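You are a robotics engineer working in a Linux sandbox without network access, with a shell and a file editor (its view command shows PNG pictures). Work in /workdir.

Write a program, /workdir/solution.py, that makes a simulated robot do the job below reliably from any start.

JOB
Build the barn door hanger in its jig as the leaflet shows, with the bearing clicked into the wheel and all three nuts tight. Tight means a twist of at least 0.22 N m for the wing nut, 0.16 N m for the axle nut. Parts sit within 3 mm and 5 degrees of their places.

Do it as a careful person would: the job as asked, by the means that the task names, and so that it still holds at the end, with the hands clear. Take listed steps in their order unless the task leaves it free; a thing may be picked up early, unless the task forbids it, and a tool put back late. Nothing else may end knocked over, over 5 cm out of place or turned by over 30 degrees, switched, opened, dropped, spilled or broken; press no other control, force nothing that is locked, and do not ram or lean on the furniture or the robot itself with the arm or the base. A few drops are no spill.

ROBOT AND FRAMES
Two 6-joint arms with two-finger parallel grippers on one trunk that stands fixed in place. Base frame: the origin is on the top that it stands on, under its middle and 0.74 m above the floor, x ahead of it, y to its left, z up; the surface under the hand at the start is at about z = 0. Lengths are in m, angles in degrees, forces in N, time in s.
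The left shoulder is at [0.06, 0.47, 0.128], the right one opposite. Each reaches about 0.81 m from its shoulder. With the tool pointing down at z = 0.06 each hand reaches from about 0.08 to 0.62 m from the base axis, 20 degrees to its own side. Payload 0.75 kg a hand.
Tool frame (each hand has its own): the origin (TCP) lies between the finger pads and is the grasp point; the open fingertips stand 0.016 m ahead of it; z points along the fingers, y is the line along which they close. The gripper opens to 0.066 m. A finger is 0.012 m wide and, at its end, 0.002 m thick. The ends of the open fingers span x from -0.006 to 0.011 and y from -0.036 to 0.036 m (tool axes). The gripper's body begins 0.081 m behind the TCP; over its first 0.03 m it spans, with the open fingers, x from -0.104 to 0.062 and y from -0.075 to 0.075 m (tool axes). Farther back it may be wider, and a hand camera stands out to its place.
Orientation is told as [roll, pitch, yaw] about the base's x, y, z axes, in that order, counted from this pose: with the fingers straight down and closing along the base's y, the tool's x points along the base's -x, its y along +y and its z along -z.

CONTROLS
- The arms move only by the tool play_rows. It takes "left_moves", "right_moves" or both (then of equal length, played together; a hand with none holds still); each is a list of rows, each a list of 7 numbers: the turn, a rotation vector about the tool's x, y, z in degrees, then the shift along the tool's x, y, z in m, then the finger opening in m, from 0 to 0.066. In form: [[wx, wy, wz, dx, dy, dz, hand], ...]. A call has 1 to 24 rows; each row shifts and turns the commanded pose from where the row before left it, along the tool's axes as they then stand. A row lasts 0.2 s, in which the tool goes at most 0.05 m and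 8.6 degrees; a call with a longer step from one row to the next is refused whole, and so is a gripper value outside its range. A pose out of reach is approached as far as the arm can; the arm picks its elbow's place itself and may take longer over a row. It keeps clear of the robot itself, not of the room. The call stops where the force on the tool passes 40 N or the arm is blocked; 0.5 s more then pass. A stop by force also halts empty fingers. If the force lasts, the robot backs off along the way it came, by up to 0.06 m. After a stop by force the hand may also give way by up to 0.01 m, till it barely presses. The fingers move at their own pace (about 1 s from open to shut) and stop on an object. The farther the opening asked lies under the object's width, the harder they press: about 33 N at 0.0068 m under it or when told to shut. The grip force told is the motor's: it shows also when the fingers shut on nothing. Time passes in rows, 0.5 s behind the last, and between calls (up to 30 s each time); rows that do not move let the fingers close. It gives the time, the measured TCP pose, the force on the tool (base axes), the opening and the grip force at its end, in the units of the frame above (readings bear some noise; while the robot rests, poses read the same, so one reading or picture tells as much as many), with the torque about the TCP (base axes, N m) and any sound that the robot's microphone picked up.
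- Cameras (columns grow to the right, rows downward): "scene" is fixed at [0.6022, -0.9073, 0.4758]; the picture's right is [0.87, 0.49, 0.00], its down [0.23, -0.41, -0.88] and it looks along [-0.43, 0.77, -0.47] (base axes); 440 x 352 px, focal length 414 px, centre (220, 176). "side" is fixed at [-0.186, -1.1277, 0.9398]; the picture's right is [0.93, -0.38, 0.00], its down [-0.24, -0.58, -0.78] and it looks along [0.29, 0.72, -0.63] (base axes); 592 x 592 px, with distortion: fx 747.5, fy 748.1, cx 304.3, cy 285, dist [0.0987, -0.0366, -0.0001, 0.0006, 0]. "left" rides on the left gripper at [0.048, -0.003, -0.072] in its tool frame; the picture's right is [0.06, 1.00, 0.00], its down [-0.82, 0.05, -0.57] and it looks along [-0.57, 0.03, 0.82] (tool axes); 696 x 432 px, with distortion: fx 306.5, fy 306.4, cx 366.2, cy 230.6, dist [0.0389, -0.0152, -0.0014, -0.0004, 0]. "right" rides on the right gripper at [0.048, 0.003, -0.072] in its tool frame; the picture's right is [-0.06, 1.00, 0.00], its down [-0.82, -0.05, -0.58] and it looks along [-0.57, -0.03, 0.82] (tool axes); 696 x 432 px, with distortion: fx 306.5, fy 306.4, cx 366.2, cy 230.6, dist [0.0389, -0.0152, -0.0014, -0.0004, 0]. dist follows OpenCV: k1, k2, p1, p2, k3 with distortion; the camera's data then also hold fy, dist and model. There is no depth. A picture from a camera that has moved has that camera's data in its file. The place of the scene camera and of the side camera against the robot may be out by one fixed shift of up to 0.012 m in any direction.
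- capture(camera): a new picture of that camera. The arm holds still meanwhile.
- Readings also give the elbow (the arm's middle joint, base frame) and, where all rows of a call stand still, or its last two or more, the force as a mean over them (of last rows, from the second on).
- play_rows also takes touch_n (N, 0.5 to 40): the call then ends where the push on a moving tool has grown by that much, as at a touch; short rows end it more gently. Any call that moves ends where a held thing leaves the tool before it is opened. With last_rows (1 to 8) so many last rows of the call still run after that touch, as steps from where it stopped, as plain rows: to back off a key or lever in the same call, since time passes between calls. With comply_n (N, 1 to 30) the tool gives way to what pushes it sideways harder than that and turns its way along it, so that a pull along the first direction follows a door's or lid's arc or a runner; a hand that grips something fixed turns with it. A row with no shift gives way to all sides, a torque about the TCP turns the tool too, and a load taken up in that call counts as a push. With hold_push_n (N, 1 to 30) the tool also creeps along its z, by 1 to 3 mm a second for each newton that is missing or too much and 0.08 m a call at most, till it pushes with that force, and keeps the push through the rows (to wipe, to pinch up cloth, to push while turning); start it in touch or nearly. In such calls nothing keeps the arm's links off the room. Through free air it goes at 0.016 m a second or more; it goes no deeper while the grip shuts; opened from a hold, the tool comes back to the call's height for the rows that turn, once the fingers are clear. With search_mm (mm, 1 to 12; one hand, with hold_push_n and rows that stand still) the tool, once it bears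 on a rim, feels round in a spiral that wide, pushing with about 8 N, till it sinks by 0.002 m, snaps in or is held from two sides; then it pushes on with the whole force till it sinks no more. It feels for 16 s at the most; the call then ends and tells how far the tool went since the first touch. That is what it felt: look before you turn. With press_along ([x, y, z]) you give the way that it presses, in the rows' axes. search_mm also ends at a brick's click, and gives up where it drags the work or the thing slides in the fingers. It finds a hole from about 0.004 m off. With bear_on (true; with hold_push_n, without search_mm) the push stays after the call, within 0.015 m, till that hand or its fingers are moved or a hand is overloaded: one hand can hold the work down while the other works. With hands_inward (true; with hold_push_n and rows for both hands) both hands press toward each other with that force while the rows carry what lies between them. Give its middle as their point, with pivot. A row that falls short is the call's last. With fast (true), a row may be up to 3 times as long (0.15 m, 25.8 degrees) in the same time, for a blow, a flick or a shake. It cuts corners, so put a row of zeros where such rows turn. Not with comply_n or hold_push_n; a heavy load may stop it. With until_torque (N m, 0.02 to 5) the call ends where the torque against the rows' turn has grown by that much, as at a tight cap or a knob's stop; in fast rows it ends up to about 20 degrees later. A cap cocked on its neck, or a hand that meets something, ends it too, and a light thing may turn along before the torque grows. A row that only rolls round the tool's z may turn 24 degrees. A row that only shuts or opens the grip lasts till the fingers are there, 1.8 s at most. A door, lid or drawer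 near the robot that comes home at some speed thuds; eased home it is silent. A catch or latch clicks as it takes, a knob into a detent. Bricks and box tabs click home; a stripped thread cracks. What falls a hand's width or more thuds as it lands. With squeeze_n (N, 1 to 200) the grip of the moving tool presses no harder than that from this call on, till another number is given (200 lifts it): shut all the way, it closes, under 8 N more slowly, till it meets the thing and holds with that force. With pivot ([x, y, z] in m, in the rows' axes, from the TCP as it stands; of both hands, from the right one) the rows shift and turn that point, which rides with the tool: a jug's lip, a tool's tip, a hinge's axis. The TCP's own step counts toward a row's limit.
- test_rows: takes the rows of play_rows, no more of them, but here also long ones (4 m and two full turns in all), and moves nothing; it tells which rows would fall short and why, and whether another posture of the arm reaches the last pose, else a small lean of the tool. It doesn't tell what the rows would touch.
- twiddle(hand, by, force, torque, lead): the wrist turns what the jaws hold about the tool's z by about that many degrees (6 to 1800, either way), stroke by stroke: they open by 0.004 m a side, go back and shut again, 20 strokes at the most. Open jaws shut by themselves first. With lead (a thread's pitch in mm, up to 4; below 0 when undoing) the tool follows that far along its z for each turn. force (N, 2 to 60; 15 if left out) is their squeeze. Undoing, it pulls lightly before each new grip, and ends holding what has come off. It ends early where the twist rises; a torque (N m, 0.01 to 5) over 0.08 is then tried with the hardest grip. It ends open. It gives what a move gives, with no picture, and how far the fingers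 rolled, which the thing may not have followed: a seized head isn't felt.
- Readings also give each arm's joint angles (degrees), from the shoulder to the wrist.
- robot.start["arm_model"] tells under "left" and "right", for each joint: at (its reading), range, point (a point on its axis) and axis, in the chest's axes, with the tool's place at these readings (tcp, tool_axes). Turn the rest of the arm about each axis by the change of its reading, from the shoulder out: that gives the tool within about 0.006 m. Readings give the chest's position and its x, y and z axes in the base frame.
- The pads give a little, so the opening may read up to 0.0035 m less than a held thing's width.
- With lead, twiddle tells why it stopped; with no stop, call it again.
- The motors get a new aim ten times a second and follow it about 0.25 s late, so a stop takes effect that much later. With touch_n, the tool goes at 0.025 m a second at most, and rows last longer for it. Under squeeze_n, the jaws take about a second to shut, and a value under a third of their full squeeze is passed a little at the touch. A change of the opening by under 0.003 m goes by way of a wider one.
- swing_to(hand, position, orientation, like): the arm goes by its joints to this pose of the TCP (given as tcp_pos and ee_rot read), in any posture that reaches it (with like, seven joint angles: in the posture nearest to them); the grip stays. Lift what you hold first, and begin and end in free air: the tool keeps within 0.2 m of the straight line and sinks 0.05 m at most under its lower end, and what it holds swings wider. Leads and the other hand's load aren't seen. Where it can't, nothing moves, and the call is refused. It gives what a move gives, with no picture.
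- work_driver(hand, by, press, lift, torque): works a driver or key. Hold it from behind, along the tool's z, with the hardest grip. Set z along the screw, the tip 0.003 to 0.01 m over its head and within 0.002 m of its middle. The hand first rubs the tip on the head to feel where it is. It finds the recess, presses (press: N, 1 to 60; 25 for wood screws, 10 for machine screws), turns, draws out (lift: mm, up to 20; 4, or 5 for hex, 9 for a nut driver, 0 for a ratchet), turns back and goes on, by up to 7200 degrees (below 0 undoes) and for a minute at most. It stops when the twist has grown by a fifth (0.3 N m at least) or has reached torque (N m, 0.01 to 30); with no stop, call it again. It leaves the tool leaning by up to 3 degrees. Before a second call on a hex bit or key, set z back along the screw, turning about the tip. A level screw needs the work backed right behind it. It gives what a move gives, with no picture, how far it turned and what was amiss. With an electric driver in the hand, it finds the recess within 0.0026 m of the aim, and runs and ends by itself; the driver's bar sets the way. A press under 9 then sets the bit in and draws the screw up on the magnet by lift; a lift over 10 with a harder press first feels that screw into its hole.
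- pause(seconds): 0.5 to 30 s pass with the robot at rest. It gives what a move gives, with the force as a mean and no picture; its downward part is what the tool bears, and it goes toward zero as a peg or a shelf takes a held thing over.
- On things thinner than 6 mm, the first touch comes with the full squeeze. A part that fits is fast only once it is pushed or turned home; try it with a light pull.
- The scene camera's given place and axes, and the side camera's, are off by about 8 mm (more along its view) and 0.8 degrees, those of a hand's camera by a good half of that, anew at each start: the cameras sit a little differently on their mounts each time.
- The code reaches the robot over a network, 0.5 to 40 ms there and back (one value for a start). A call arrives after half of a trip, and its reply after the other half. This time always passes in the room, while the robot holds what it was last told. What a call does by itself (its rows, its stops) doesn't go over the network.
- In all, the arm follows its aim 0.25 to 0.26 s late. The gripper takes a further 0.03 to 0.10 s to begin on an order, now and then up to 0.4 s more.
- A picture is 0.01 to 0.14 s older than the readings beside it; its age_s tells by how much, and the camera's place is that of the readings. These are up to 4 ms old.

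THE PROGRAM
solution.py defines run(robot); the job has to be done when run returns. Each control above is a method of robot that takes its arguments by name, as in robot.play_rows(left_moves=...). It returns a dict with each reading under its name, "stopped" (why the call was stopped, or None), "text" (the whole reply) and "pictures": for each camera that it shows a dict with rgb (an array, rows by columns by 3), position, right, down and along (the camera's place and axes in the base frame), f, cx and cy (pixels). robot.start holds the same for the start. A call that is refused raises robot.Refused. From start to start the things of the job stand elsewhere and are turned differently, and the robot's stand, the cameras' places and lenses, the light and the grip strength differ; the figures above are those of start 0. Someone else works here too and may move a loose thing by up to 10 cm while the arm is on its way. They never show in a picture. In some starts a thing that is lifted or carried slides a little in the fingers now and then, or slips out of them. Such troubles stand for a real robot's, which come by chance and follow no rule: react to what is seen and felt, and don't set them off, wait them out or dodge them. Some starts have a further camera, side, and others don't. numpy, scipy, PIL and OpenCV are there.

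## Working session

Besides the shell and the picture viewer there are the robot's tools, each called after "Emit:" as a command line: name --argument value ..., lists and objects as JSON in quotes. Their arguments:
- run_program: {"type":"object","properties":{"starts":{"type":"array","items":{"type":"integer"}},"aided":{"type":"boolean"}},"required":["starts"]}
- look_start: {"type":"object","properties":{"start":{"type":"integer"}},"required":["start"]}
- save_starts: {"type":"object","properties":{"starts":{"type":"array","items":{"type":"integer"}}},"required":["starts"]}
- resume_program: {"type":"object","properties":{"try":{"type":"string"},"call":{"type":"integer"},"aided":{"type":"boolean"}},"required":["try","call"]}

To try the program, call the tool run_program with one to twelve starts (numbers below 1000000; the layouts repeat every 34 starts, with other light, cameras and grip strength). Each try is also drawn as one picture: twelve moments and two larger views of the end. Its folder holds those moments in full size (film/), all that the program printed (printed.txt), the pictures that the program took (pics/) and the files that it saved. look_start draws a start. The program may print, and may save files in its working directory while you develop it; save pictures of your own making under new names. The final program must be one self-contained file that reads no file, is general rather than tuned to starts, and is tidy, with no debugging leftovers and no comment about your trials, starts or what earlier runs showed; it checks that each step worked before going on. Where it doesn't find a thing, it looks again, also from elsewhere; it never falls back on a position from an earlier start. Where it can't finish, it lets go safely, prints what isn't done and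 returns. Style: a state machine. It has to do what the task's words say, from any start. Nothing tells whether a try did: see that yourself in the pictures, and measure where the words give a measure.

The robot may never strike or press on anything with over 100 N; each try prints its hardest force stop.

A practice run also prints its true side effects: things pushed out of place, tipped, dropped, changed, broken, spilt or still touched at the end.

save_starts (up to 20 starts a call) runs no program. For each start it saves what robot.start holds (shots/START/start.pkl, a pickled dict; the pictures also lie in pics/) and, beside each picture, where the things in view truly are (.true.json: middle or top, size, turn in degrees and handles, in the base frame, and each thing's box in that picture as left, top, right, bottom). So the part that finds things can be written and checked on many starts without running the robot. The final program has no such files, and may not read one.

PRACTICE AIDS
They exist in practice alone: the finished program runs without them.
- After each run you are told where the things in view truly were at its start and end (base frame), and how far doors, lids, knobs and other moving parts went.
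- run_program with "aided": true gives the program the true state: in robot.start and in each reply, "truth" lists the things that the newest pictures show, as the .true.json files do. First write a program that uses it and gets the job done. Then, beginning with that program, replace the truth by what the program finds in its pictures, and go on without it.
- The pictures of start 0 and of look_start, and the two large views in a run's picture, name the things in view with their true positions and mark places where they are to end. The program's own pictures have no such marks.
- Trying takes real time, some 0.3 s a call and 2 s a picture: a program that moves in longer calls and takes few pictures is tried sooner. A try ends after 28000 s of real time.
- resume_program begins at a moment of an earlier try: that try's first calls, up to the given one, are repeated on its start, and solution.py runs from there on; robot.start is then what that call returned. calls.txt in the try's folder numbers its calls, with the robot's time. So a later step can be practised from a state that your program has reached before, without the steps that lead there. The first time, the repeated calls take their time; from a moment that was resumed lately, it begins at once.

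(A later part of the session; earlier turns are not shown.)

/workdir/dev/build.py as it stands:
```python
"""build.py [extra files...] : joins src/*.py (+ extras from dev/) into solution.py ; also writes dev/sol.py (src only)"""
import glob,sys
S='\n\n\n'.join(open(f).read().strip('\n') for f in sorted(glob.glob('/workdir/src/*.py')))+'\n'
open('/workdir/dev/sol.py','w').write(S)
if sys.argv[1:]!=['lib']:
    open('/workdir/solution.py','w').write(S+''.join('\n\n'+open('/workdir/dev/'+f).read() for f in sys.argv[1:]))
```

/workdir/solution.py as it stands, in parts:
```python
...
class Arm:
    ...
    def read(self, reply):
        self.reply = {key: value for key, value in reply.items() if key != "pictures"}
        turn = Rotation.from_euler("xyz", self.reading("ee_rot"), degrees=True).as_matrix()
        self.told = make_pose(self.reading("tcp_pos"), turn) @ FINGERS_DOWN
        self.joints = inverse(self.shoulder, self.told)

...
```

```bash
cd /workdir; sed -n 1,300p src/70_job*
```

```text
# ----------------------------------------------------------------- the job

class State(Enum):
    SURVEY = auto()         # photograph the whole bench
    CALIBRATE = auto()      # find the jig and the arms' errors
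    TAKE_STOCK = auto()     # find the loose parts in the survey
    CHOOSE = auto()         # choose a part, an arm and a grasp
    APPROACH = auto()       # look at the part from close by
    SEARCH = auto()         # look round for a part that is not where it was
    GRASP = auto()
    PICK_TOPPLED = auto()   # take up a wing nut that lies on its side
    RELAY = auto()          # set the part down where it can be taken up better
    AIM = auto()            # measure the stud and the held part
    INSERT = auto()
    SCREW = auto()
    TIGHTEN = auto()
    RELEASE = auto()
    CHECK = auto()          # see whether the part has reached its seat
    CLICK = auto()          # press the bearing home
    REGRIP = auto()         # take hold of a part that is on its stud
    RECOVER = auto()
    FINISH = auto()
    DONE = auto()


class Hopeless(Exception):
    """The job cannot be finished."""


class Job:
    """The state machine. Each state is a method of its name that returns the next state."""

    VISITS = {State.SURVEY: 4, State.APPROACH: 16, State.PICK_TOPPLED: 8, State.AIM: 10, State.CLICK: 4,
              State.REGRIP: 4, State.RECOVER: 12}

    def __init__(self, robot):
        self.robot = robot
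        self.arms = [Arm(robot, side) for side in ("left", "right")]
        self.room = Room(self.arms)
        self.calibration = None
        self.views = []
        self.done = self.room.mounted
        self.visits = Counter()
        self.step = STEPS[0]    # the step whose part is being handled
        self.part = None        # the loose part in question
        self.plan = None        # the option being carried out
        self.hold = None        # the held part's pose in the tool's frame
        self.place = None       # where the part sits on top of its studs
        self.on_stud = False    # whether the hand is down at a stud
        self.turns, self.tight = 0.0, False
        self.lost_at = None     # where to look for a missing part
        self.toppled = None     # where a wing nut lies on its side

    @property
    def to_do(self):
        return STEPS[len(self.done):]

    def run(self, state=State.SURVEY):
        while state is not State.DONE:
            try:
                self.visits[state] += 1
                if self.visits[state] > self.VISITS.get(state, np.inf):
                    raise Hopeless(f"too many tries to {state.name.lower()}")
                state = getattr(self, state.name.lower())()
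            except (Trouble, self.robot.Refused) as trouble:
                print(f"{state.name.lower()}: {trouble}")
                state = State.RECOVER
            except Hopeless as reason:
                print(f"giving up at the {self.step.name}: {reason}")
                state = State.FINISH

    # Moving about

    def park(self, arm):
        polar = arm.polar(arm.pose)
        rest = arm.from_polar(-10 * DEG * arm.inward, 0.27, 0.32, np.clip(polar[3], -90 * DEG, 90 * DEG))
        if norm(rest[:3, 3] - arm.pose[:3, 3]) > 0.06:
            arm.follow(self.room.route(arm, rest))

    def use(self, arm):
        """Gets the other arm out of this one's way."""
        if arm is not self.arm:
            self.park(self.arm)
            self.arm = arm

    def route(self, arm, goal):
        if self.hold is None:
            return self.room.route(arm, goal)
        kind = self.step.kind
        return self.room.route(arm, goal, kind.balls(self.hold), arm.pose[2, 3] - self.underside(), kind.radius)

    def first_allowed(self, options, poses_of=lambda option: [option.pose]):
        """The best option whose poses, and the way to them, are free of the robot itself."""
        for option in options[:12]:
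            self.use(option.arm)
            first, *rest = poses_of(option)
            if option.arm.allows(self.route(option.arm, first) + rest):
                return option
        return None

    def travel(self, arm, goal):
        self.use(arm)
        arm.follow(self.route(arm, goal), 0.045 if self.hold is None else 0.03)
        if norm(arm.pose[:3, 3] - goal[:3, 3]) > 25 * MM:
            raise Trouble("the arm fell short of its goal")

    def look_at(self, target, distance, yaw, arms):
        """A picture of a point by whichever of the arms sees it best; None if none does."""
        option = self.first_allowed(ranked(option for arm in arms
                                           for option in viewpoints(self.room, arm, target, distance, yaw(arm))))
        if option is None:
            return None
        option.arm.grip = OPEN
        self.travel(option.arm, option.pose)
        return self.arm.look()

    # Getting to know the bench

    def survey(self):
        def station(arm, heading):
            return arm.from_polar(heading * arm.inward, 0.29, 0.32, -90 * DEG * arm.inward, -15 * DEG * arm.inward)

        headings = (np.arange(9) * 18 - 10 + 6 * (self.visits[State.SURVEY] % 3 - 1)) * DEG
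        for arm in self.arms:
            arm.grip = 0.0
            arm.follow([station(arm, arm.heading(arm.pose) * arm.inward), station(arm, headings[0])], 0.045)
        self.views = []
        for arm in self.arms:
            views = []
            for heading in headings[::-1]:
                arm.follow([station(arm, heading)], 0.045)
                views.append(arm.look())
            arm.bench = bench_colour(views)
            self.views += views
        return State.TAKE_STOCK if self.calibration else State.CALIBRATE

    def calibrate(self):
        view, self.room.jig = find_jig(self.views)
        self.room.chart(self.views)
        calibration = Calibration(self.arms, self.room.jig)
        for arm in sorted(self.arms, key=lambda one: one is not view.arm):
            for distance, share, turn in ((0.26, 0, 90), (0.26, 0.5, -90), (0.18, 1, 0), (0.17, 1, 90)):
                jig = calibration.jig
                end = min((STUDS[0].x, STUDS[2].x), key=lambda x: arm.stretch(jig @ shift(x) @ FINGERS_DOWN))
                along = arm.heading(jig) + wrap(yaw_of(jig) - arm.heading(jig), np.pi)
                view = self.look_at(carry(jig, [share * end, 0, STRAP_TOP]), distance,
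                                    lambda one: along + turn * DEG * one.inward, [arm])
                if view is not None:
                    self.sight_jig(calibration, view)
        if len(calibration.sightings) < 3:
            return State.SURVEY
        for view in self.views:
            view.arm.correct(view)
            if view.shows(view.project(carry(calibration.jig, JIG_EDGES[:, :3]))).mean() > 0.5:
                self.sight_jig(calibration, view)
        self.calibration = calibration
        return State.TAKE_STOCK

    def sight_jig(self, calibration, view):
        found = fit_jig(view, align_jig(view, calibration.jig, 70 * MM, 8 * DEG)[1])
        if not calibration.sightings:
            found = fit_jig(view, right_way_round(view, found.pose))
        if found.support > 0.4:
            calibration.add(view, found)
            calibration.solve()
            self.room.jig = calibration.jig

    def take_stock(self):
        for view in self.views:
            view.arm.correct(view)
        wanted = [step.kind for step in self.to_do]
        self.room.parts = find_parts(self.views, self.room, wanted)
        self.room.chart(self.views)
        if WING_NUT in wanted and self.visits[State.CHOOSE]:
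            self.toppled = find_toppled(self.views, self.room)
        return State.CHOOSE

    # Fetching a part

    def choose(self):
        if not self.to_do:
            return State.FINISH
        if self.toppled is not None and self.to_do[0].kind is WING_NUT:
            self.step = self.to_do[0]
            return State.PICK_TOPPLED
        in_the_way = [part for part in self.room.parts if not self.done and self.room.under_stile(part)][:1]
        self.step = next(step for step in self.to_do if not in_the_way or step.kind is in_the_way[0].kind)
        choices = [(self.first_allowed(picks(self.room, self.step, part),
                                       lambda option: [option.pose @ shift(z=-HOVER), option.pose]), part)
                   for part in in_the_way or self.room.parts if part.kind is self.step.kind]
        choices = [(option, part) for option, part in choices if option]
        if not choices:
            self.room.rigour *= 0.8
            self.park(self.arm)
            return State.SURVEY
        self.plan, self.part = min(choices, key=lambda choice: choice[0].cost)
        return State.APPROACH

    def approach(self):
        arm, part = self.plan.arm, self.part
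        arm.grip = OPEN
        self.travel(arm, self.plan.pose @ shift(z=-HOVER))
        pose = find_close(arm.look(), part, self.room.rigour)
        if pose is None:
            self.room.parts.remove(part)
            self.room.phantoms.append(part)
            self.room.misses.append(self.plan)
            self.lost_at = part.pose[:3, 3]
            return State.SEARCH
        grasp = pose @ inv(part.pose) @ self.plan.pose
        part.pose = pose
        if (apart(grasp, self.plan.pose) > 12 * MM or abs(yaw_of(inv(grasp) @ self.plan.pose)) > 12 * DEG
                or not arm.allows([grasp])):
            return State.CHOOSE
        self.plan.pose = grasp
        return State.GRASP

    def search(self):
        wanted = [step.kind for step in self.to_do]
        for turn in (0, 90 * DEG, -90 * DEG):
            view = self.look_at(self.lost_at * [1, 1, 0], 0.34, lambda arm: arm.heading(make_pose(self.lost_at)) + turn,
                                self.arms)
            found = find_parts([view], self.room, wanted) if view else []
            new = [part for part in found if part.kind is self.step.kind
                   and all(apart(part.pose, known.pose) > 15 * MM for known in self.room.parts)]
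            self.room.parts += new
            if view and self.step.kind is WING_NUT:
                self.toppled = find_toppled([view], self.room)
            if new or self.toppled is not None:
                break
        return State.CHOOSE

    def grasp(self):
        arm, part, kind = self.arm, self.part, self.part.kind
        self.take(part.pose, kind.height - kind.tip + 10 * MM)
        self.room.parts.remove(part)
        arm.move(arm.pose @ shift(z=-HOVER), 0.02)
        self.measure_hold()
        return self.onward()

    def pick_toppled(self):
        self.lost_at = self.toppled[:3, 3]
        view = self.look_at(self.lost_at, 0.15, lambda arm: arm.heading(self.toppled), self.arms)
        self.toppled = find_toppled([view], self.room) if view else None
        if self.toppled is None:
            return State.SEARCH
        self.plan = self.first_allowed(tip_grasps(self.room, self.toppled),
                                       lambda option: [shift(z=HOVER) @ option.pose, option.pose])
        if self.plan is None:
            raise Hopeless("it has toppled where no hand gets at it")
        self.travel(self.arm, shift(z=HOVER) @ self.plan.pose)
        self.take(self.plan.pose @ self.plan.hold, 25 * MM)
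        self.toppled = None
        self.arm.rise(HOVER)
        return State.RELAY

    def take(self, pose, height):
        """Comes down from a height to the planned grasp, and takes hold of the part that has this pose."""
        arm, kind = self.arm, self.step.kind
        self.room.misses.append(self.plan)
        above = shift(z=height) @ self.plan.pose
        arm.grip = opening_round(kind.girth(inv(self.plan.pose) @ pose))
        arm.move(above)
        arm.settle(above[:3, 3])
        if arm.sink(self.plan.pose[:3, 3]):
            arm.settle(self.plan.pose[:3, 3], 3 * MM)
        else:
            arm.ease()
        if norm(arm.pose[:3, 3] - self.plan.pose[:3, 3]) > 5 * MM:
            raise Trouble(f"the fingers did not get down round the {kind.name}")
        self.close_on(pose)
        self.room.misses.pop()

    def onward(self):
        return State.AIM if self.step is self.to_do[0] and self.holding() else State.RELAY

    def close_on(self, pose):
        """Shuts the fingers on the part; a little higher if they meet what it lies on."""
        arm, kind, opening = self.arm, self.step.kind, self.arm.grip
        width = kind.girth(inv(arm.pose) @ pose)
        arm.set_grip(0)
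        for _ in range(3):
            if arm.opening > width + 2 * MM:
                arm.set_grip(opening)
                arm.nudge([0, 0, 1.2 * MM])
                arm.set_grip(0)
        if not arm.holds(width):
            raise Trouble(f"the fingers closed to {arm.opening / MM:.0f} mm, not on the {kind.name}")
        self.hold = inv(arm.pose) @ pose
        self.hold[1, 3] = 0

    def loaded(self):
        """Whether the part is still between the fingers in any way."""
        return self.hold is not None and self.arm.grip == 0 and self.arm.opening > 1 * MM

    def holding(self):
        """Whether they have it as it was taken."""
        return self.loaded() and self.arm.holds(self.step.kind.girth(self.hold))
```

```bash
cd /workdir; sed -n 301,600p src/70_job*
```

```text
    def measure_hold(self):
        """Finds how the part lies between the fingers; returns the picture with the part masked."""
        arm, kind = self.arm, self.step.kind
        view = arm.look()
        if not self.holding():
            raise Trouble(f"the {kind.name} has slipped")
        found = refine_held(view, kind, arm.pose, self.hold)
        if found.support > 0.3:
            self.hold = inv(arm.pose) @ found.pose
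        view.hide_solid(carry(arm.pose @ self.hold, kind.solid()))
        return view

    def relay(self):
        arm, kind = self.arm, self.step.kind
        plan = self.first_allowed(relays(self.room, arm, self.step, self.hold),
                                  lambda option: [shift(z=25 * MM) @ option.pose, option.pose])
        if plan is None:
            raise Hopeless("there is no place to set it down")
        self.travel(arm, shift(z=25 * MM) @ plan.pose)
        if arm.sink(plan.pose[:3, 3] - [0, 0, 10 * MM], gently=7 * MM, load=4):
            self.room.voids.append(plan.pose)
            raise Trouble(f"nothing bears the {kind.name} there")
        arm.ease()
        self.room.parts.append(Part(kind, levelled(arm.pose @ self.hold, 0)))
        self.hold = None
        arm.set_grip(opening_round(arm.opening))
        arm.rise(HOVER)
        return State.CHOOSE

    # Mounting it

    def aim(self):
        arm, step = self.arm, self.step

        def poses_of(option):
            rolled = [option.pose @ spin(roll) for roll in np.linspace(0, option.stroke, 1 + int(option.stroke * 1.5))]
            return [option.outlook] + rolled

        self.plan = self.first_allowed(mounts(self.room, arm, step, self.hold), poses_of)
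        if self.plan is None or (self.plan.cost > RELAY_COST and not self.visits[State.RELAY]):
            return State.RELAY
        self.travel(arm, self.plan.outlook)
        jig = sight_studs(self.measure_hold(), self.room.jig, step, self.done)
        if jig is None:
            raise Trouble("the stud does not show")
        self.place = levelled(jig @ shift(step.x, 0, step.top), step.top)
        turn = 0 if step.kind is STILE else yaw_of(inv(self.place) @ self.plan.pose @ self.hold)
        self.plan.pose = self.place @ spin(turn) @ inv(self.hold)
        arm.move(shift(z=17 * MM) @ self.plan.pose)
        arm.move(shift(z=11 * MM) @ self.plan.pose)
        return State.INSERT

    def underside(self):
        return (self.arm.pose @ self.hold)[2, 3]

    def insert(self):
        arm, step = self.arm, self.step
        arm.sink(self.plan.pose[:3, 3] - [0, 0, 5 * MM], gently=8 * MM)
        if self.underside() > step.top - 3.5 * MM:
            down = arm.pose[:3, :3].T @ [0, 0, -1]
            arm.play([arm.shift_row()] * 2, hold_push_n=8, search_mm=4, press_along=down.tolist())
        if self.underside() > step.top - 3.5 * MM or apart(arm.pose @ self.hold, self.place) > 6 * MM:
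            arm.rise(step.top + 20 * MM - self.underside())
            return State.RELAY if self.visits[State.INSERT] % 3 == 0 else State.AIM
        self.on_stud, self.turns, self.tight = True, 0.0, False
        return self.lower()

    def lower(self):
        arm, step = self.arm, self.step
        goal = arm.pose[:3, 3] + [0, 0, step.let_go - self.underside()]
        if step.lead:
            if arm.push < 8:
                arm.sink(goal, stride=1.3 * MM, steer=0.3 * MM)
            return State.SCREW
        if not arm.sink(goal, stride=6 * MM, load=8, steer=0.4 * MM):
            arm.ease()
        return State.RELEASE

    def roll(self, angle, each=22.5 * DEG, **options):
        """Turns the held nut down its thread; tells whether its twist has stopped that."""
        arm, count = self.arm, int(np.ceil(angle / each - 0.01))
        row = [0, 0, angle / count / DEG, 0, 0, self.step.lead * angle / count / TURN, arm.grip]
        before = arm.joints[5]
        stopped = arm.play([row] * count, **options)
        self.turns += (arm.joints[5] - before) / TURN
        if stopped and "torque" not in stopped and "blocked" not in stopped:
            raise Trouble(stopped)
        return bool(stopped)

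    def rolled(self):
        """How far the wrist has come from the outset of its stroke."""
        return self.arm.joints[5] - self.arm.joints_for(self.plan.pose)[5]

    def roll_back(self, underside, most=np.inf):
        """Lets go of the nut, rolls the wrist back and takes hold again at the nut's height."""
        arm, kind = self.arm, self.step.kind
        period = np.pi if kind is WING_NUT else 30 * DEG
        angle = min(most, int((self.rolled() + 5 * DEG) / period) * period)
        arm.grip = 2 * kind.radius + 10 * MM
        count = max(1, int(np.ceil(angle / (22.5 * DEG) - 0.01)))
        arm.play_through([arm.shift_row()] + [[0, 0, -angle / count / DEG, 0, 0, 0, arm.grip]] * count)
        tips = max(self.step.seat + kind.tip, underside + 0.5 * MM)
        over_stud = self.place[:2, 3] - kind.ahead * arm.pose[:2, 0]
        arm.settle(np.r_[over_stud, tips + FINGERTIP], np.array([1.4, 2.2, 2]) * MM)
        arm.relax()
        arm.set_grip(0)
        if not self.holding():
            raise Trouble(f"the fingers closed to {arm.opening / MM:.0f} mm, not on the {kind.name}")

    def screw(self):
        """Runs the nut down, stroke by stroke, till its twist rises on the seat."""
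        arm, step = self.arm, self.step
        end = self.plan.stroke - (20 * DEG if step.kind is WING_NUT else 0)
        first, before = self.underside(), self.turns
        for _ in range(int(10 * TURN / min(end, np.pi))):
            if self.roll(max(end - self.rolled(), 10 * DEG), until_torque=0.15) and self.turns > FEWEST_TURNS:
                return State.TIGHTEN
            if apart(arm.pose, self.place) > 9 * MM or self.turns > before + 8:
                break
            if self.turns < before + 1.1 * end / TURN:
                arm.ease(3.5 * MM)
            self.roll_back(first - step.lead * (self.turns - before))
        raise Trouble(f"the {step.name} does not run down")

    def tighten(self):
        step, stroke = self.step, self.plan.stroke
        for _ in range(3):
            if self.rolled() > stroke - 45 * DEG:
                self.roll_back(step.seat, np.pi)
            angle = np.clip(stroke - self.rolled(), 10 * DEG, 60 * DEG)
            self.tight = self.roll(angle, 3 * DEG, until_torque=step.twist)
            if self.tight:
                break
        return State.RELEASE

    def release(self):
        arm, step = self.arm, self.step
        self.hold = None
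        arm.set_grip(opening_round(step.kind.width))
        arm.rise(step.top + FINGERTIP + 14 * MM - arm.pose[2, 3])
        self.on_stud = False
        return State.CHECK

    def check(self):
        arm, step = self.arm, self.step
        arm.grip = OPEN
        upright = shift(z=12 * MM) @ arm.from_polar(*arm.polar(arm.pose)[:4]) @ shift(20 * MM)
        as_it_is = shift(z=12 * MM) @ arm.pose @ shift(20 * MM)
        self.travel(arm, upright if awkwardness(self.room, arm, upright) < 1.5 else as_it_is)
        view = arm.look()
        jig = sight_studs(view, self.room.jig, step, self.done + [step])
        jig = self.room.jig if jig is None else jig
        found = find_on_stud(view, jig, step)
        if found is None:
            self.lost_at = carry(jig, [step.x, 0, 0])
            return State.SEARCH
        height = min((inv(jig) @ found)[2, 3], step.top - 3 * MM)
        self.place = levelled(jig @ shift(step.x, 0, step.top), step.top)
        self.part = Part(step.kind, levelled(found, height))
        high = height > step.seat + 4 * MM
        if step.kind is BEARING and "snap" not in arm.heard:
            stuck = height > step.seat + 9 * MM or (high and self.visits[State.CLICK] > self.visits[State.REGRIP])
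            return State.REGRIP if stuck else State.CLICK
        if not self.tight if step.lead else high:
            return State.REGRIP
        print(f"{step.name}: done")
        self.done.append(step)
        self.turns = 0.0
        self.visits.clear()
        self.room.rigour, self.room.phantoms, self.room.misses = 1.0, [], []
        return State.CHOOSE

    def plan_upright(self):
        """Chooses a pose for the empty hand, upright over the part on its stud."""
        arms = sorted(self.arms, key=lambda one: one is not self.arm)
        options = [option for arm in arms for option in upright_mounts(self.room, arm, self.step)[:6]]
        self.plan = self.first_allowed(options)
        if self.plan is None:
            raise Hopeless("no hand gets over its stud")

    def come_over_stud(self, tool):
        over = shift(z=self.step.top + FINGERTIP + 8 * MM - tool[2, 3]) @ tool
        self.travel(self.arm, shift(z=8 * MM) @ over)
        self.arm.move(over)
        self.on_stud = True

    def click(self):
        """Presses the bearing down with both fingertips, one on each side of the axle."""
        self.plan_upright()
        arm, step = self.arm, self.step
        tool = (make_pose(self.part.pose[:3, 3] * [1, 1, 0], self.plan.pose[:3, :3])
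                @ shift(-3.5 * MM, 0, -step.seat - step.kind.height - FINGERTIP))
        arm.grip = 24 * MM
        self.come_over_stud(tool)
        arm.sink(tool[:3, 3] + [0, 0, 9 * MM])
        arm.sink(tool[:3, 3] - [0, 0, 5 * MM], stride=1.5 * MM, load=4 + 6 * self.visits[State.CLICK], steer=0.3 * MM)
        arm.rise(step.top + FINGERTIP + 14 * MM - arm.pose[2, 3])
        self.on_stud = False
        return State.CHECK

    def regrip(self):
        """Takes hold of a part on its stud to bring it down, or, if that has not helped, to begin with it anew."""
        self.plan_upright()
        arm, step, part = self.arm, self.step, self.part
        turn = yaw_of(inv(part.pose) @ self.plan.pose @ FINGERS_DOWN)
        if step.kind in (STILE, WING_NUT):
            turn = np.pi * np.floor(turn / np.pi + 0.1)
        tool = grasp_pose(part, turn, 0)
        arm.grip = opening_round(step.kind.width)
        self.come_over_stud(tool)
        if not arm.sink(tool[:3, 3]):
            arm.ease()
        self.close_on(part.pose)
        if step.lead or self.visits[State.REGRIP] % 2:
            return self.lower()
        arm.rise(step.top + 20 * MM - self.underside())
        self.on_stud = False
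        return State.RELAY

    # When things go wrong, and the end

    def recover(self):
        arm = self.arm
        arm.set_grip(arm.grip)
        if self.on_stud:
            return State.RELEASE
        if self.loaded():
            arm.rise(20 * MM)
            return self.onward()
        lost = self.hold is not None
        self.hold, self.tight, self.lost_at = None, False, arm.pose[:3, 3]
        arm.set_grip(max(arm.grip, opening_round(arm.opening) * (arm.grip == 0)))
        arm.rise(min(HOVER, 0.11 - arm.pose[2, 3]))
        if not self.calibration:
            return State.SURVEY
        if lost:
            return State.CHECK if apart(arm.pose, self.room.place(self.step)) < 40 * MM else State.SEARCH
        return State.CHOOSE

    def finish(self):
        for _ in range(3):
            try:
                if self.on_stud:
                    self.release()
                elif self.loaded():
                    self.relay()
                self.park(self.arm)
                break
            except (Trouble, Hopeless, self.robot.Refused) as trouble:
                print(f"finish: {trouble}")
        missing = [step.name for step in self.to_do]
        print("not done: " + ", ".join(missing) if missing else "the hanger is built")
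        return State.DONE


def run(robot):
    Job(robot).run()
```

```bash
cd /workdir; python3 dev/build.py h.py g.py; python3 -c "import ast;ast.parse(open('solution.py').read())"; cat dev/rep.py dev/sm.sh dev/lg.sh; cat dev/g.py | head -80; cat dev/resume.txt
```

```text
"""rep.py runs... : unusual states and worst figures of each try"""
import sys,glob,re,collections
for p in sys.argv[1:]:
  for f in sorted(glob.glob(f'/workdir/runs/{p}*/log.txt')):
    L=open(f).read().split('\n');out=[];cur='';step='';F=0;search=0;low=[];cal=''
    seen=collections.Counter()
    for l in L:
        m=re.match(r'(\d+) # STATE (\w+) (.*?) ?cpu',l)
        if m:
            cur,step=m[2],m[3].split(' ')[0][:5];seen[cur,step]+=1
            if cur in('RELAY','SEARCH','REGRIP','RECOVER') or cur in('SURVEY','CLICK','AIM','APPROACH') and seen[cur,step]>1 and not out[-1:]==['']: out.append(f'{cur[:5]}:{step}@{m[1]}')
        if 'search_mm' in l: out.append(f'seek:{step}@{l.split()[0]}')
        if 'out of reach' in l and 'allows' not in l: out.append(f'OOR:{step}@{l.split()[0]}')
        if "'heard'" in l and 'snap' not in l: out.append(f"HEARD@{l.split()[0]}:"+l.split("'heard'")[1][:50])
        m=re.search(r'\|F (\S+) (\S+) (\S+)',l)
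        if m and abs(float(m[3]))>abs(F): F=float(m[3]);Fw=f'{cur}:{step}'
        if '# cal ' in l: cal=max(map(float,l.split('[')[1].split(']')[0].split()))
        if 'Traceback' in l: out.append('CRASH')
    print(f.split('/')[-2][3:].replace('_start',''),'cal',cal,'Fz',F,Fw,'|',' '.join(out[:14]))
#!/bin/bash
awk -v a=${2:-0} -v b=${3:-99999} '$1>=a && $1<=b' /workdir/runs/$1/log.txt | grep " # " | grep -v "fit fit_jig" | sed 's/  */ /g; s/\(fit [a-z_]*\) sup \([0-9.]*\) n.*/\1 \2/; s/fit //; s/refine_held/held/; s/sight_studs/ss/; s/ stroke 0//' | cut -c1-150 | grep -v "${4:-TRUE}" | awk '/STATE/{printf "\n%s %s ",$1,$4;next}{$1="";$2="";printf "%s;",$0}' | sed 's/  */ /g' | cut -c1-420; echo
#!/bin/bash
# lg.sh run from to : raw log between call numbers
awk -v a=$2 -v b=$3 '$1>=a && $1<=b' /workdir/runs/$1/log.txt | sed 's/  */ /g; s/; the commanded pose is now the measured one//; s/, .press_along.: [^]]*]//' | cut -c1-${4:-200}
# hooks round the real Job: logging, overlays, checkpoints, resume
TAKEN=[];JOB=[None];CUR=[None,[],0];STATE=['']
def flush():
    if CUR[0] is not None and CUR[1]:
        n=N[0];N[0]=CUR[2];show(CUR[0],*CUR[1][-3:]);N[0]=n
    CUR[0]=None;CUR[1]=[]
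_look=Arm.look
def look(self):
    flush();v=_look(self);j=JOB[0];CUR[:]=[v,[],N[0]]
    TAKEN.append(dict(n=N[0],side=self.side,state=STATE[0],step=len(j.done),pose=v.pose,tool=self.pose,told=self.told,joints=v.joints,errors=self.errors,mount=self.mount,opening=self.opening,jig=j.room.jig,hold=j.hold,part=j.part and j.part.pose,truth=dict(TRUTH),bench=self.bench))
    return v
Arm.look=look
_fit=fit
def fit(view,outline,pose,*a,**k):
    f=_fit(view,outline,pose,*a,**k);w=sys._getframe(1).f_code.co_name
    if w=='fit_jig' and a[-1]!=(5,3,2,2) or w=='fit_mount': return f
    if view is CUR[0]:
        CUR[1].append(f)
    if view is CUR[0] or w=='fit_jig': note('fit',w,'sup %.2f n %d'%(f.support,f.shown.sum()),st(inv(pose)@f.pose))
    return f
def true_jig():
    J=true_pose('hanger strap');J[2,3]=0;return J
def hook(name):
    m=getattr(Job,name)
    def w(self,*a):
        if sys._getframe(1).f_code.co_name=='run':
            STATE[0]=name;vs=self.views;self.views=vs if name in('calibrate',) else []
            for v in vs: v.blurred=(None,None)
            os.makedirs('ck',exist_ok=True);f=f'ck/{N[0]}.pkl'
            if not os.path.exists(f): pickle.dump((self,TRUTH,name),open(f,'wb'))
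            self.views=vs
            note('STATE',name.upper(),self.step.name if len(self.done)<8 else '', 'cpu %.0f'%time.process_time())
        try: r=m(self,*a)
        except Exception as e: note('EXC',repr(e));raise
        if name in('choose','aim','pick_toppled') and self.plan and len(self.done)<8: note('plan',self.plan.arm.side,'cost %.2f'%self.plan.cost,self.plan.arm.polar(self.plan.pose)/[DEG,MM,MM,DEG,DEG,DEG],'stroke %.0f'%(self.plan.stroke/DEG))
        if name=='calibrate' and self.calibration:
            note('cal',np.array([np.sqrt(np.mean((sc@to_step(inv(a.true_pose(j,a.errors)@seen)@self.calibration.jig))**2)) for a,j,seen,sc in self.calibration.sightings]),*[a.errors/np.r_[[DEG]*8,MM] for a in self.arms])
            if 'hanger strap' in TRUTH: note('gauge',st(inv(true_jig())@self.room.jig))
        if name=='take_stock' or name=='search': note('parts',*[f'{p.kind.name}{np.round(mm(p.pose))}' for p in self.room.parts])
        if name in('grasp','aim') and self.hold is not None: note('hold',mm(self.hold),'under %.1f'%(self.underside()*1e3),'yaw %.1f'%(yaw_of(self.hold)/DEG))
        if name=='insert': note('under %.1f'%(self.underside()*1e3),'off',mm(self.arm.pose@self.hold)-mm(self.place))
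        if name=='check' and self.part: note('height %.1f'%mm(self.part.pose)[2])
        if name in('check','grasp') and self.part: tell(self.part.kind.name)
        return r
    setattr(Job,name,w)
for s_ in State:
    if s_ is not State.DONE: hook(s_.name.lower())
def step_no(i): return STEPS[i]
Step.__reduce__=lambda k:(step_no,(STEPS.index(k),))
def main(robot):
    try:
        if robot.start['clock']>0:
            r,n=open('/workdir/dev/resume.txt').read().split()[:2];job,T,name=pickle.load(open(f'/workdir/runs/{r}/ck/{n}.pkl','rb'));TRUTH.update(T);N[0]=int(n);job.robot=robot
            for a in job.arms: a.robot=robot
            JOB[0]=job;globals().get('experiment',lambda j,s:j.run(s))(job,State[name.upper()])
        else:
            JOB[0]=Job(robot);JOB[0].run()
    finally: flush();pickle.dump(TAKEN,open('looks.pkl','wb'))
032_start204 114
```

Emit:
run_program --starts '[259,265]'

```text
start 259: the program ran to its end; ended at 785 s after 670 calls; force stops 0; side effects: none; picture: runs/044_start259/film.png
truly, at the start (base frame, m): door stile middle [0.35, 0.12, 0.01], turned 164.0 degrees; spacer middle [0.283, -0.248, 0.005], turned -67.0 degrees; roller wheel middle [0.334, -0.061, 0.008], turned 163.0 degrees; washer middle [0.195, -0.425, 0.015], turned -90.0 degrees; wing nut middle [0.279, 0.272, 0.01], turned 12.0 degrees; wing nut middle [0.218, 0.315, 0.01], turned -146.0 degrees; ball bearing middle [0.312, -0.524, 0.005], turned -108.0 degrees; axle nut middle [0.357, -0.195, 0.007], turned 153.0 degrees; leaflet middle [0.519, -0.445, 0.133], turned -96.0 degrees; hanger strap middle [0.195, -0.099, 0.039], turned -90.0 degrees
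truly, at the end (base frame, m): door stile middle [0.196, -0.014, 0.026], turned -91.0 degrees; spacer middle [0.195, -0.206, 0.022], turned -66.0 degrees; roller wheel middle [0.195, -0.205, 0.035], turned 164.0 degrees; washer middle [0.195, -0.206, 0.047], turned -47.0 degrees; wing nut middle [0.195, 0.005, 0.046], turned 3.0 degrees; wing nut middle [0.195, -0.075, 0.046], turned -127.0 degrees; ball bearing middle [0.195, -0.205, 0.041], turned -59.0 degrees; axle nut middle [0.194, -0.206, 0.056], turned -36.0 degrees; leaflet middle [0.519, -0.445, 0.133], turned -96.0 degrees
door stile: done
outer wing nut: done
inner wing nut: done
spacer: done
roller wheel: done
aim: stopped in row 11 (right hand): the held thing left the tool; the commanded pose is now the measured one
ball bearing: done
washer: done
axle nut: done
the hanger is built

start 265: the program ran to its end; ended at 752 s after 612 calls; force stops 0; side effects: none; picture: runs/044_start265/film.png
truly, at the start (base frame, m): door stile middle [0.372, 0.021, 0.01], turned -139.0 degrees; spacer middle [0.249, -0.398, 0.005], turned -47.0 degrees; roller wheel middle [0.303, -0.148, 0.008], turned -138.0 degrees; washer middle [0.195, -0.425, 0.015], turned -90.0 degrees; wing nut middle [0.342, 0.279, 0.01], turned -55.0 degrees; wing nut middle [0.227, 0.201, 0.01], turned -87.0 degrees; ball bearing middle [0.102, -0.077, 0.005], turned -134.0 degrees; axle nut middle [0.364, -0.253, 0.007], turned -84.0 degrees; hanger strap middle [0.195, -0.099, 0.039], turned -90.0 degrees; leaflet middle [0.535, -0.461, 0.133], turned -98.0 degrees
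truly, at the end (base frame, m): door stile middle [0.195, -0.014, 0.026], turned -89.0 degrees; spacer middle [0.194, -0.205, 0.022], turned -4.0 degrees; roller wheel middle [0.194, -0.205, 0.035], turned -121.0 degrees; washer middle [0.194, -0.205, 0.047], turned -36.0 degrees; wing nut middle [0.195, 0.005, 0.046], turned 1.0 degrees; wing nut middle [0.195, -0.075, 0.046], turned -8.0 degrees; ball bearing middle [0.194, -0.205, 0.041], turned -161.0 degrees; axle nut middle [0.194, -0.206, 0.056], turned 102.0 degrees; leaflet middle [0.535, -0.461, 0.133], turned -98.0 degrees
door stile: done
outer wing nut: done
inner wing nut: done
spacer: done
roller wheel: done
grasp: the ball bearing has slipped
ball bearing: done
washer: done
axle nut: done
the hanger is built
```

Emit:
run_program --starts '[266,267,268,269,270,271,272,273,274,275,276,277]'

```text
start 266: the program ran to its end; ended at 745 s after 588 calls; force stops 0; side effects: none; picture: runs/045_start266/film.png
truly, at the start (base frame, m): door stile middle [0.296, 0.059, 0.01], turned -66.0 degrees; spacer middle [0.079, -0.225, 0.005], turned 34.0 degrees; roller wheel middle [0.24, -0.269, 0.008], turned -24.0 degrees; washer middle [0.138, -0.377, 0.015], turned -95.0 degrees; wing nut middle [0.273, 0.328, 0.01], turned 35.0 degrees; wing nut middle [0.251, 0.236, 0.01], turned 167.0 degrees; ball bearing middle [0.283, -0.103, 0.005], turned -15.0 degrees; axle nut middle [0.302, -0.362, 0.007], turned 113.0 degrees; hanger strap middle [0.145, -0.049, 0.039], turned -90.0 degrees; leaflet middle [0.486, -0.405, 0.133], turned -103.0 degrees
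truly, at the end (base frame, m): door stile middle [0.145, 0.035, 0.026], turned -90.0 degrees; spacer middle [0.144, -0.156, 0.022], turned 19.0 degrees; roller wheel middle [0.144, -0.156, 0.035], turned 22.0 degrees; washer middle [0.144, -0.156, 0.047], turned -69.0 degrees; wing nut middle [0.145, -0.026, 0.046], turned -5.0 degrees; wing nut middle [0.145, 0.054, 0.046], turned -179.0 degrees; ball bearing middle [0.144, -0.156, 0.041], turned 0.0 degrees; axle nut middle [0.144, -0.157, 0.056], turned -65.0 degrees; leaflet middle [0.486, -0.405, 0.133], turned -103.0 degrees
door stile: done
outer wing nut: done
inner wing nut: done
spacer: done
roller wheel: done
ball bearing: done
washer: done
axle nut: done
the hanger is built

start 267: the program ran to its end; ended at 741 s after 594 calls; force stops 0; side effects: none; picture: runs/045_start267/film.png
truly, at the start (base frame, m): door stile middle [0.103, -0.239, 0.01], turned 17.0 degrees; spacer middle [0.214, 0.111, 0.005], turned -134.0 degrees; roller wheel middle [0.142, 0.2, 0.008], turned 7.0 degrees; washer middle [-0.085, 0.233, 0.015], turned 135.0 degrees; wing nut middle [0.304, -0.047, 0.01], turned 115.0 degrees; wing nut middle [0.34, -0.131, 0.01], turned -7.0 degrees; ball bearing middle [-0.006, 0.297, 0.005], turned -154.0 degrees; axle nut middle [-0.233, 0.147, 0.007], turned 106.0 degrees; hanger strap middle [0.146, 0.003, 0.039], turned 135.0 degrees
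truly, at the end (base frame, m): door stile middle [0.204, -0.057, 0.026], turned 134.0 degrees; spacer middle [0.07, 0.079, 0.022], turned -171.0 degrees; roller wheel middle [0.07, 0.079, 0.035], turned 63.0 degrees; washer middle [0.07, 0.079, 0.047], turned 164.0 degrees; wing nut middle [0.162, -0.014, 0.046], turned -25.0 degrees; wing nut middle [0.219, -0.071, 0.046], turned 145.0 degrees; ball bearing middle [0.07, 0.079, 0.041], turned -155.0 degrees; axle nut middle [0.07, 0.079, 0.056], turned 163.0 degrees
door stile: done
outer wing nut: done
inner wing nut: done
spacer: done
roller wheel: done
ball bearing: done
washer: done
axle nut: done
the hanger is built

start 268: the program ran to its end; ended at 741 s after 599 calls; force stops 0; side effects: none; picture: runs/045_start268/film.png
truly, at the start (base frame, m): door stile middle [0.379, 0.196, 0.01], turned 151.0 degrees; spacer middle [0.144, -0.195, 0.005], turned -116.0 degrees; roller wheel middle [0.392, -0.038, 0.008], turned 163.0 degrees; washer middle [0.244, -0.376, 0.015], turned -90.0 degrees; wing nut middle [0.118, 0.212, 0.01], turned 145.0 degrees; wing nut middle [0.216, 0.243, 0.01], turned 96.0 degrees; ball bearing middle [0.415, -0.36, 0.005], turned -15.0 degrees; axle nut middle [0.099, -0.091, 0.007], turned 68.0 degrees; hanger strap middle [0.245, -0.049, 0.039], turned -90.0 degrees; leaflet middle [0.594, -0.417, 0.133], turned -98.0 degrees
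truly, at the end (base frame, m): door stile middle [0.246, 0.035, 0.026], turned -90.0 degrees; spacer middle [0.244, -0.156, 0.022], turned -100.0 degrees; roller wheel middle [0.245, -0.156, 0.035], turned -178.0 degrees; washer middle [0.244, -0.156, 0.047], turned -31.0 degrees; wing nut middle [0.245, -0.025, 0.046], turned -160.0 degrees; wing nut middle [0.245, 0.055, 0.046], turned -158.0 degrees; ball bearing middle [0.245, -0.156, 0.041], turned -1.0 degrees; axle nut middle [0.244, -0.156, 0.056], turned -173.0 degrees; leaflet middle [0.594, -0.417, 0.133], turned -98.0 degrees
door stile: done
outer wing nut: done
inner wing nut: done
spacer: done
aim: stopped in row 10 (right hand): the held thing left the tool; the commanded pose is now the measured one
roller wheel: done
ball bearing: done
washer: done
axle nut: done
the hanger is built

start 269: the program ran to its end; ended at 736 s after 583 calls; force stops 0; side effects: none; picture: runs/045_start269/film.png
truly, at the start (base frame, m): door stile middle [0.355, 0.122, 0.01], turned 21.0 degrees; spacer middle [0.29, -0.23, 0.005], turned 128.0 degrees; roller wheel middle [0.293, -0.137, 0.008], turned 125.0 degrees; washer middle [0.195, -0.425, 0.015], turned -90.0 degrees; wing nut middle [0.195, 0.227, 0.01], turned -89.0 degrees; wing nut middle [0.175, 0.086, 0.01], turned -77.0 degrees; ball bearing middle [0.124, -0.274, 0.005], turned -172.0 degrees; axle nut middle [0.283, -0.518, 0.007], turned 35.0 degrees; hanger strap middle [0.195, -0.099, 0.039], turned -90.0 degrees; leaflet middle [0.514, -0.418, 0.133], turned -94.0 degrees
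truly, at the end (base frame, m): door stile middle [0.196, -0.015, 0.026], turned -91.0 degrees; spacer middle [0.194, -0.206, 0.022], turned 160.0 degrees; roller wheel middle [0.195, -0.206, 0.035], turned 141.0 degrees; washer middle [0.194, -0.207, 0.047], turned -28.0 degrees; wing nut middle [0.195, -0.075, 0.046], turned 28.0 degrees; wing nut middle [0.195, 0.005, 0.046], turned 2.0 degrees; ball bearing middle [0.195, -0.206, 0.041], turned 174.0 degrees; axle nut middle [0.194, -0.206, 0.056], turned -98.0 degrees; leaflet middle [0.514, -0.418, 0.133], turned -94.0 degrees
door stile: done
outer wing nut: done
inner wing nut: done
spacer: done
roller wheel: done
ball bearing: done
washer: done
axle nut: done
the hanger is built

start 270: the program ran to its end; ended at 736 s after 589 calls; force stops 0; side effects: none; picture: runs/045_start270/film.png
truly, at the start (base frame, m): door stile middle [0.456, -0.009, 0.01], turned 159.0 degrees; spacer middle [0.144, -0.087, 0.005], turned 50.0 degrees; roller wheel middle [0.171, -0.266, 0.008], turned -58.0 degrees; washer middle [0.245, -0.375, 0.015], turned -90.0 degrees; wing nut middle [0.36, 0.096, 0.01], turned 80.0 degrees; wing nut middle [0.353, 0.171, 0.01], turned -15.0 degrees; ball bearing middle [0.39, -0.178, 0.005], turned 74.0 degrees; axle nut middle [0.203, -0.474, 0.007], turned 105.0 degrees; hanger strap middle [0.245, -0.049, 0.039], turned -90.0 degrees; leaflet middle [0.591, -0.402, 0.133], turned -100.0 degrees
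truly, at the end (base frame, m): door stile middle [0.245, 0.035, 0.026], turned -91.0 degrees; spacer middle [0.245, -0.156, 0.022], turned 17.0 degrees; roller wheel middle [0.244, -0.155, 0.035], turned -58.0 degrees; wing nut middle [0.245, -0.025, 0.046], turned -177.0 degrees; wing nut middle [0.245, 0.055, 0.046], turned 9.0 degrees; ball bearing middle [0.244, -0.155, 0.041], turned 103.0 degrees; axle nut middle [0.245, -0.156, 0.056], turned -34.0 degrees; leaflet middle [0.591, -0.402, 0.133], turned -100.0 degrees
door stile: done
outer wing nut: done
inner wing nut: done
spacer: done
roller wheel: done
ball bearing: done
washer: done
axle nut: done
the hanger is built

start 271: the program ran to its end; ended at 702 s after 572 calls; force stops 0; side effects: none; picture: runs/045_start271/film.png
truly, at the start (base frame, m): door stile middle [0.332, 0.213, 0.01], turned -16.0 degrees; spacer middle [0.332, -0.216, 0.005], turned -157.0 degrees; roller wheel middle [0.212, -0.455, 0.008], turned -173.0 degrees; washer middle [0.249, -0.377, 0.015], turned -86.0 degrees; wing nut middle [0.141, 0.2, 0.01], turned 56.0 degrees; wing nut middle [0.209, 0.343, 0.01], turned -79.0 degrees; ball bearing middle [0.471, -0.12, 0.005], turned 28.0 degrees; axle nut middle [0.251, -0.281, 0.007], turned -105.0 degrees; hanger strap middle [0.245, -0.049, 0.039], turned -90.0 degrees; leaflet middle [0.588, -0.388, 0.133], turned -100.0 degrees
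truly, at the end (base frame, m): door stile middle [0.245, 0.036, 0.026], turned -91.0 degrees; spacer middle [0.245, -0.156, 0.022], turned -157.0 degrees; roller wheel middle [0.245, -0.155, 0.035], turned -115.0 degrees; washer middle [0.245, -0.156, 0.047], turned -27.0 degrees; wing nut middle [0.245, -0.025, 0.046], turned -171.0 degrees; wing nut middle [0.245, 0.055, 0.046], turned 10.0 degrees; ball bearing middle [0.245, -0.155, 0.041], turned 57.0 degrees; axle nut middle [0.244, -0.156, 0.056], turned 43.0 degrees; leaflet middle [0.588, -0.388, 0.133], turned -100.0 degrees
door stile: done
outer wing nut: done
inner wing nut: done
spacer: done
roller wheel: done
ball bearing: done
washer: done
axle nut: done
the hanger is built

start 272: the program ran to its end; ended at 710 s after 573 calls; force stops 0; side effects: none; picture: runs/045_start272/film.png
truly, at the start (base frame, m): door stile middle [0.427, 0.069, 0.01], turned 115.0 degrees; spacer middle [0.222, -0.354, 0.005], turned -58.0 degrees; roller wheel middle [0.051, -0.293, 0.008], turned -180.0 degrees; washer middle [0.195, -0.425, 0.015], turned -90.0 degrees; wing nut middle [0.184, 0.324, 0.01], turned 31.0 degrees; wing nut middle [0.139, 0.135, 0.01], turned -94.0 degrees; ball bearing middle [0.291, -0.438, 0.005], turned -31.0 degrees; axle nut middle [0.115, -0.185, 0.007], turned -89.0 degrees; leaflet middle [0.52, -0.419, 0.133], turned -96.0 degrees; hanger strap middle [0.195, -0.099, 0.039], turned -90.0 degrees
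truly, at the end (base frame, m): door stile middle [0.196, -0.015, 0.026], turned -91.0 degrees; spacer middle [0.194, -0.206, 0.022], turned -27.0 degrees; roller wheel middle [0.195, -0.206, 0.035], turned 151.0 degrees; washer middle [0.195, -0.207, 0.047], turned -29.0 degrees; wing nut middle [0.195, -0.075, 0.046], turned 51.0 degrees; wing nut middle [0.195, 0.005, 0.046], turned 5.0 degrees; ball bearing middle [0.195, -0.206, 0.041], turned 16.0 degrees; axle nut middle [0.194, -0.206, 0.056], turned 101.0 degrees; leaflet middle [0.52, -0.419, 0.133], turned -96.0 degrees
door stile: done
outer wing nut: done
inner wing nut: done
spacer: done
roller wheel: done
ball bearing: done
washer: done
axle nut: done
the hanger is built

start 273: the program ran to its end; ended at 905 s after 741 calls; force stops 0; side effects: none; picture: runs/045_start273/film.png
truly, at the start (base frame, m): door stile middle [0.488, 0.126, 0.01], turned 177.0 degrees; spacer middle [0.378, -0.049, 0.005], turned -143.0 degrees; roller wheel middle [0.164, -0.28, 0.008], turned 81.0 degrees; washer middle [0.245, -0.375, 0.015], turned -90.0 degrees; wing nut middle [0.13, 0.055, 0.01], turned -2.0 degrees; wing nut middle [0.248, 0.274, 0.01], turned -151.0 degrees; ball bearing middle [0.526, -0.044, 0.005], turned -179.0 degrees; axle nut middle [0.238, -0.286, 0.007], turned -156.0 degrees; hanger strap middle [0.245, -0.049, 0.039], turned -90.0 degrees; leaflet middle [0.595, -0.416, 0.133], turned -99.0 degrees
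truly, at the end (base frame, m): door stile middle [0.246, 0.035, 0.026], turned -90.0 degrees; spacer middle [0.245, -0.156, 0.022], turned -144.0 degrees; roller wheel middle [0.245, -0.156, 0.035], turned 81.0 degrees; washer middle [0.245, -0.156, 0.047], turned -32.0 degrees; wing nut middle [0.245, -0.025, 0.046], turned 141.0 degrees; wing nut middle [0.245, 0.055, 0.046], turned -169.0 degrees; ball bearing middle [0.245, -0.156, 0.041], turned -164.0 degrees; axle nut middle [0.245, -0.156, 0.056], turned 16.0 degrees; leaflet middle [0.595, -0.416, 0.133], turned -99.0 degrees
door stile: done
outer wing nut: done
inner wing nut: done
spacer: done
roller wheel: done
ball bearing: done
washer: done
axle nut: done
the hanger is built

start 274: the program ran to its end; ended at 729 s after 577 calls; force stops 0; side effects: none; picture: runs/045_start274/film.png
truly, at the start (base frame, m): door stile middle [0.482, 0.045, 0.01], turned -84.0 degrees; spacer middle [0.481, -0.105, 0.005], turned 26.0 degrees; roller wheel middle [0.345, -0.13, 0.008], turned 27.0 degrees; washer middle [0.245, -0.425, 0.015], turned -90.0 degrees; wing nut middle [0.328, -0.045, 0.01], turned 163.0 degrees; wing nut middle [0.12, 0.129, 0.01], turned -47.0 degrees; ball bearing middle [0.385, -0.436, 0.005], turned -43.0 degrees; axle nut middle [0.354, -0.348, 0.007], turned 92.0 degrees; hanger strap middle [0.245, -0.099, 0.039], turned -90.0 degrees; leaflet middle [0.588, -0.463, 0.133], turned -100.0 degrees
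truly, at the end (base frame, m): door stile middle [0.246, -0.016, 0.026], turned -90.0 degrees; spacer middle [0.245, -0.207, 0.022], turned 51.0 degrees; roller wheel middle [0.245, -0.206, 0.035], turned 43.0 degrees; washer middle [0.244, -0.206, 0.047], turned -32.0 degrees; wing nut middle [0.245, -0.075, 0.046], turned 141.0 degrees; wing nut middle [0.245, 0.005, 0.046], turned 10.0 degrees; ball bearing middle [0.245, -0.206, 0.041], turned -20.0 degrees; axle nut middle [0.245, -0.206, 0.056], turned -92.0 degrees; leaflet middle [0.588, -0.463, 0.133], turned -100.0 degrees
door stile: done
outer wing nut: done
inner wing nut: done
spacer: done
roller wheel: done
ball bearing: done
washer: done
axle nut: done
the hanger is built

start 275: the program ran to its end; ended at 725 s after 611 calls; force stops 0; side effects: none; picture: runs/045_start275/film.png
truly, at the start (base frame, m): door stile middle [0.399, 0.092, 0.01], turned -144.0 degrees; spacer middle [0.309, -0.386, 0.005], turned 90.0 degrees; roller wheel middle [0.323, -0.154, 0.008], turned 74.0 degrees; washer middle [0.195, -0.425, 0.015], turned -90.0 degrees; wing nut middle [0.225, 0.259, 0.01], turned -89.0 degrees; wing nut middle [0.094, 0.126, 0.01], turned -129.0 degrees; ball bearing middle [0.332, -0.084, 0.005], turned -100.0 degrees; axle nut middle [0.316, -0.293, 0.007], turned 148.0 degrees; hanger strap middle [0.195, -0.099, 0.039], turned -90.0 degrees; leaflet middle [0.535, -0.433, 0.133], turned -96.0 degrees
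truly, at the end (base frame, m): door stile middle [0.196, -0.015, 0.026], turned -91.0 degrees; spacer middle [0.194, -0.206, 0.022], turned 135.0 degrees; roller wheel middle [0.194, -0.206, 0.035], turned 93.0 degrees; washer middle [0.194, -0.207, 0.047], turned -29.0 degrees; wing nut middle [0.195, 0.004, 0.046], turned -3.0 degrees; wing nut middle [0.195, -0.076, 0.046], turned -131.0 degrees; ball bearing middle [0.194, -0.206, 0.041], turned -99.0 degrees; axle nut middle [0.195, -0.207, 0.056], turned -33.0 degrees; leaflet middle [0.535, -0.433, 0.133], turned -96.0 degrees
door stile: done
outer wing nut: done
inner wing nut: done
spacer: done
roller wheel: done
ball bearing: done
washer: done
axle nut: done
the hanger is built

start 276: the program ran to its end; ended at 724 s after 579 calls; force stops 0; side effects: none; picture: runs/045_start276/film.png
truly, at the start (base frame, m): door stile middle [0.319, 0.175, 0.01], turned 166.0 degrees; spacer middle [0.322, -0.251, 0.005], turned -55.0 degrees; roller wheel middle [0.31, -0.328, 0.008], turned 61.0 degrees; washer middle [0.2, -0.427, 0.015], turned -88.0 degrees; wing nut middle [0.309, 0.016, 0.01], turned -43.0 degrees; wing nut middle [0.261, 0.372, 0.01], turned -161.0 degrees; ball bearing middle [0.28, -0.048, 0.005], turned -102.0 degrees; axle nut middle [0.26, -0.114, 0.007], turned -144.0 degrees; hanger strap middle [0.195, -0.099, 0.039], turned -90.0 degrees; leaflet middle [0.515, -0.43, 0.133], turned -91.0 degrees
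truly, at the end (base frame, m): door stile middle [0.195, -0.014, 0.026], turned -91.0 degrees; spacer middle [0.194, -0.206, 0.022], turned -37.0 degrees; roller wheel middle [0.195, -0.206, 0.035], turned 77.0 degrees; washer middle [0.195, -0.206, 0.047], turned -25.0 degrees; wing nut middle [0.195, 0.005, 0.046], turned 1.0 degrees; wing nut middle [0.195, -0.075, 0.046], turned 169.0 degrees; ball bearing middle [0.195, -0.206, 0.041], turned -86.0 degrees; axle nut middle [0.195, -0.206, 0.056], turned -113.0 degrees; leaflet middle [0.515, -0.43, 0.133], turned -91.0 degrees
door stile: done
outer wing nut: done
inner wing nut: done
spacer: done
roller wheel: done
ball bearing: done
washer: done
axle nut: done
the hanger is built

start 277: the program ran to its end; ended at 706 s after 581 calls; force stops 0; side effects: none; picture: runs/045_start277/film.png
truly, at the start (base frame, m): door stile middle [0.455, 0.282, 0.01], turned -82.0 degrees; spacer middle [0.109, -0.364, 0.005], turned -61.0 degrees; roller wheel middle [0.33, -0.079, 0.008], turned -41.0 degrees; washer middle [0.245, -0.375, 0.015], turned -90.0 degrees; wing nut middle [0.353, 0.171, 0.01], turned -81.0 degrees; wing nut middle [0.307, 0.15, 0.01], turned 70.0 degrees; ball bearing middle [0.118, -0.153, 0.005], turned 57.0 degrees; axle nut middle [0.345, -0.34, 0.007], turned -80.0 degrees; hanger strap middle [0.245, -0.049, 0.039], turned -90.0 degrees; leaflet middle [0.502, -0.402, 0.133], turned -92.0 degrees
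truly, at the end (base frame, m): door stile middle [0.246, 0.034, 0.026], turned -90.0 degrees; spacer middle [0.245, -0.156, 0.022], turned -79.0 degrees; roller wheel middle [0.245, -0.156, 0.035], turned -146.0 degrees; washer middle [0.244, -0.156, 0.047], turned -28.0 degrees; wing nut middle [0.245, 0.055, 0.046], turned 10.0 degrees; wing nut middle [0.245, -0.025, 0.046], turned -172.0 degrees; ball bearing middle [0.245, -0.156, 0.041], turned 42.0 degrees; axle nut middle [0.244, -0.156, 0.056], turned 57.0 degrees; leaflet middle [0.502, -0.402, 0.133], turned -92.0 degrees
door stile: done
outer wing nut: done
inner wing nut: done
spacer: done
roller wheel: done
ball bearing: done
washer: done
axle nut: done
the hanger is built
```

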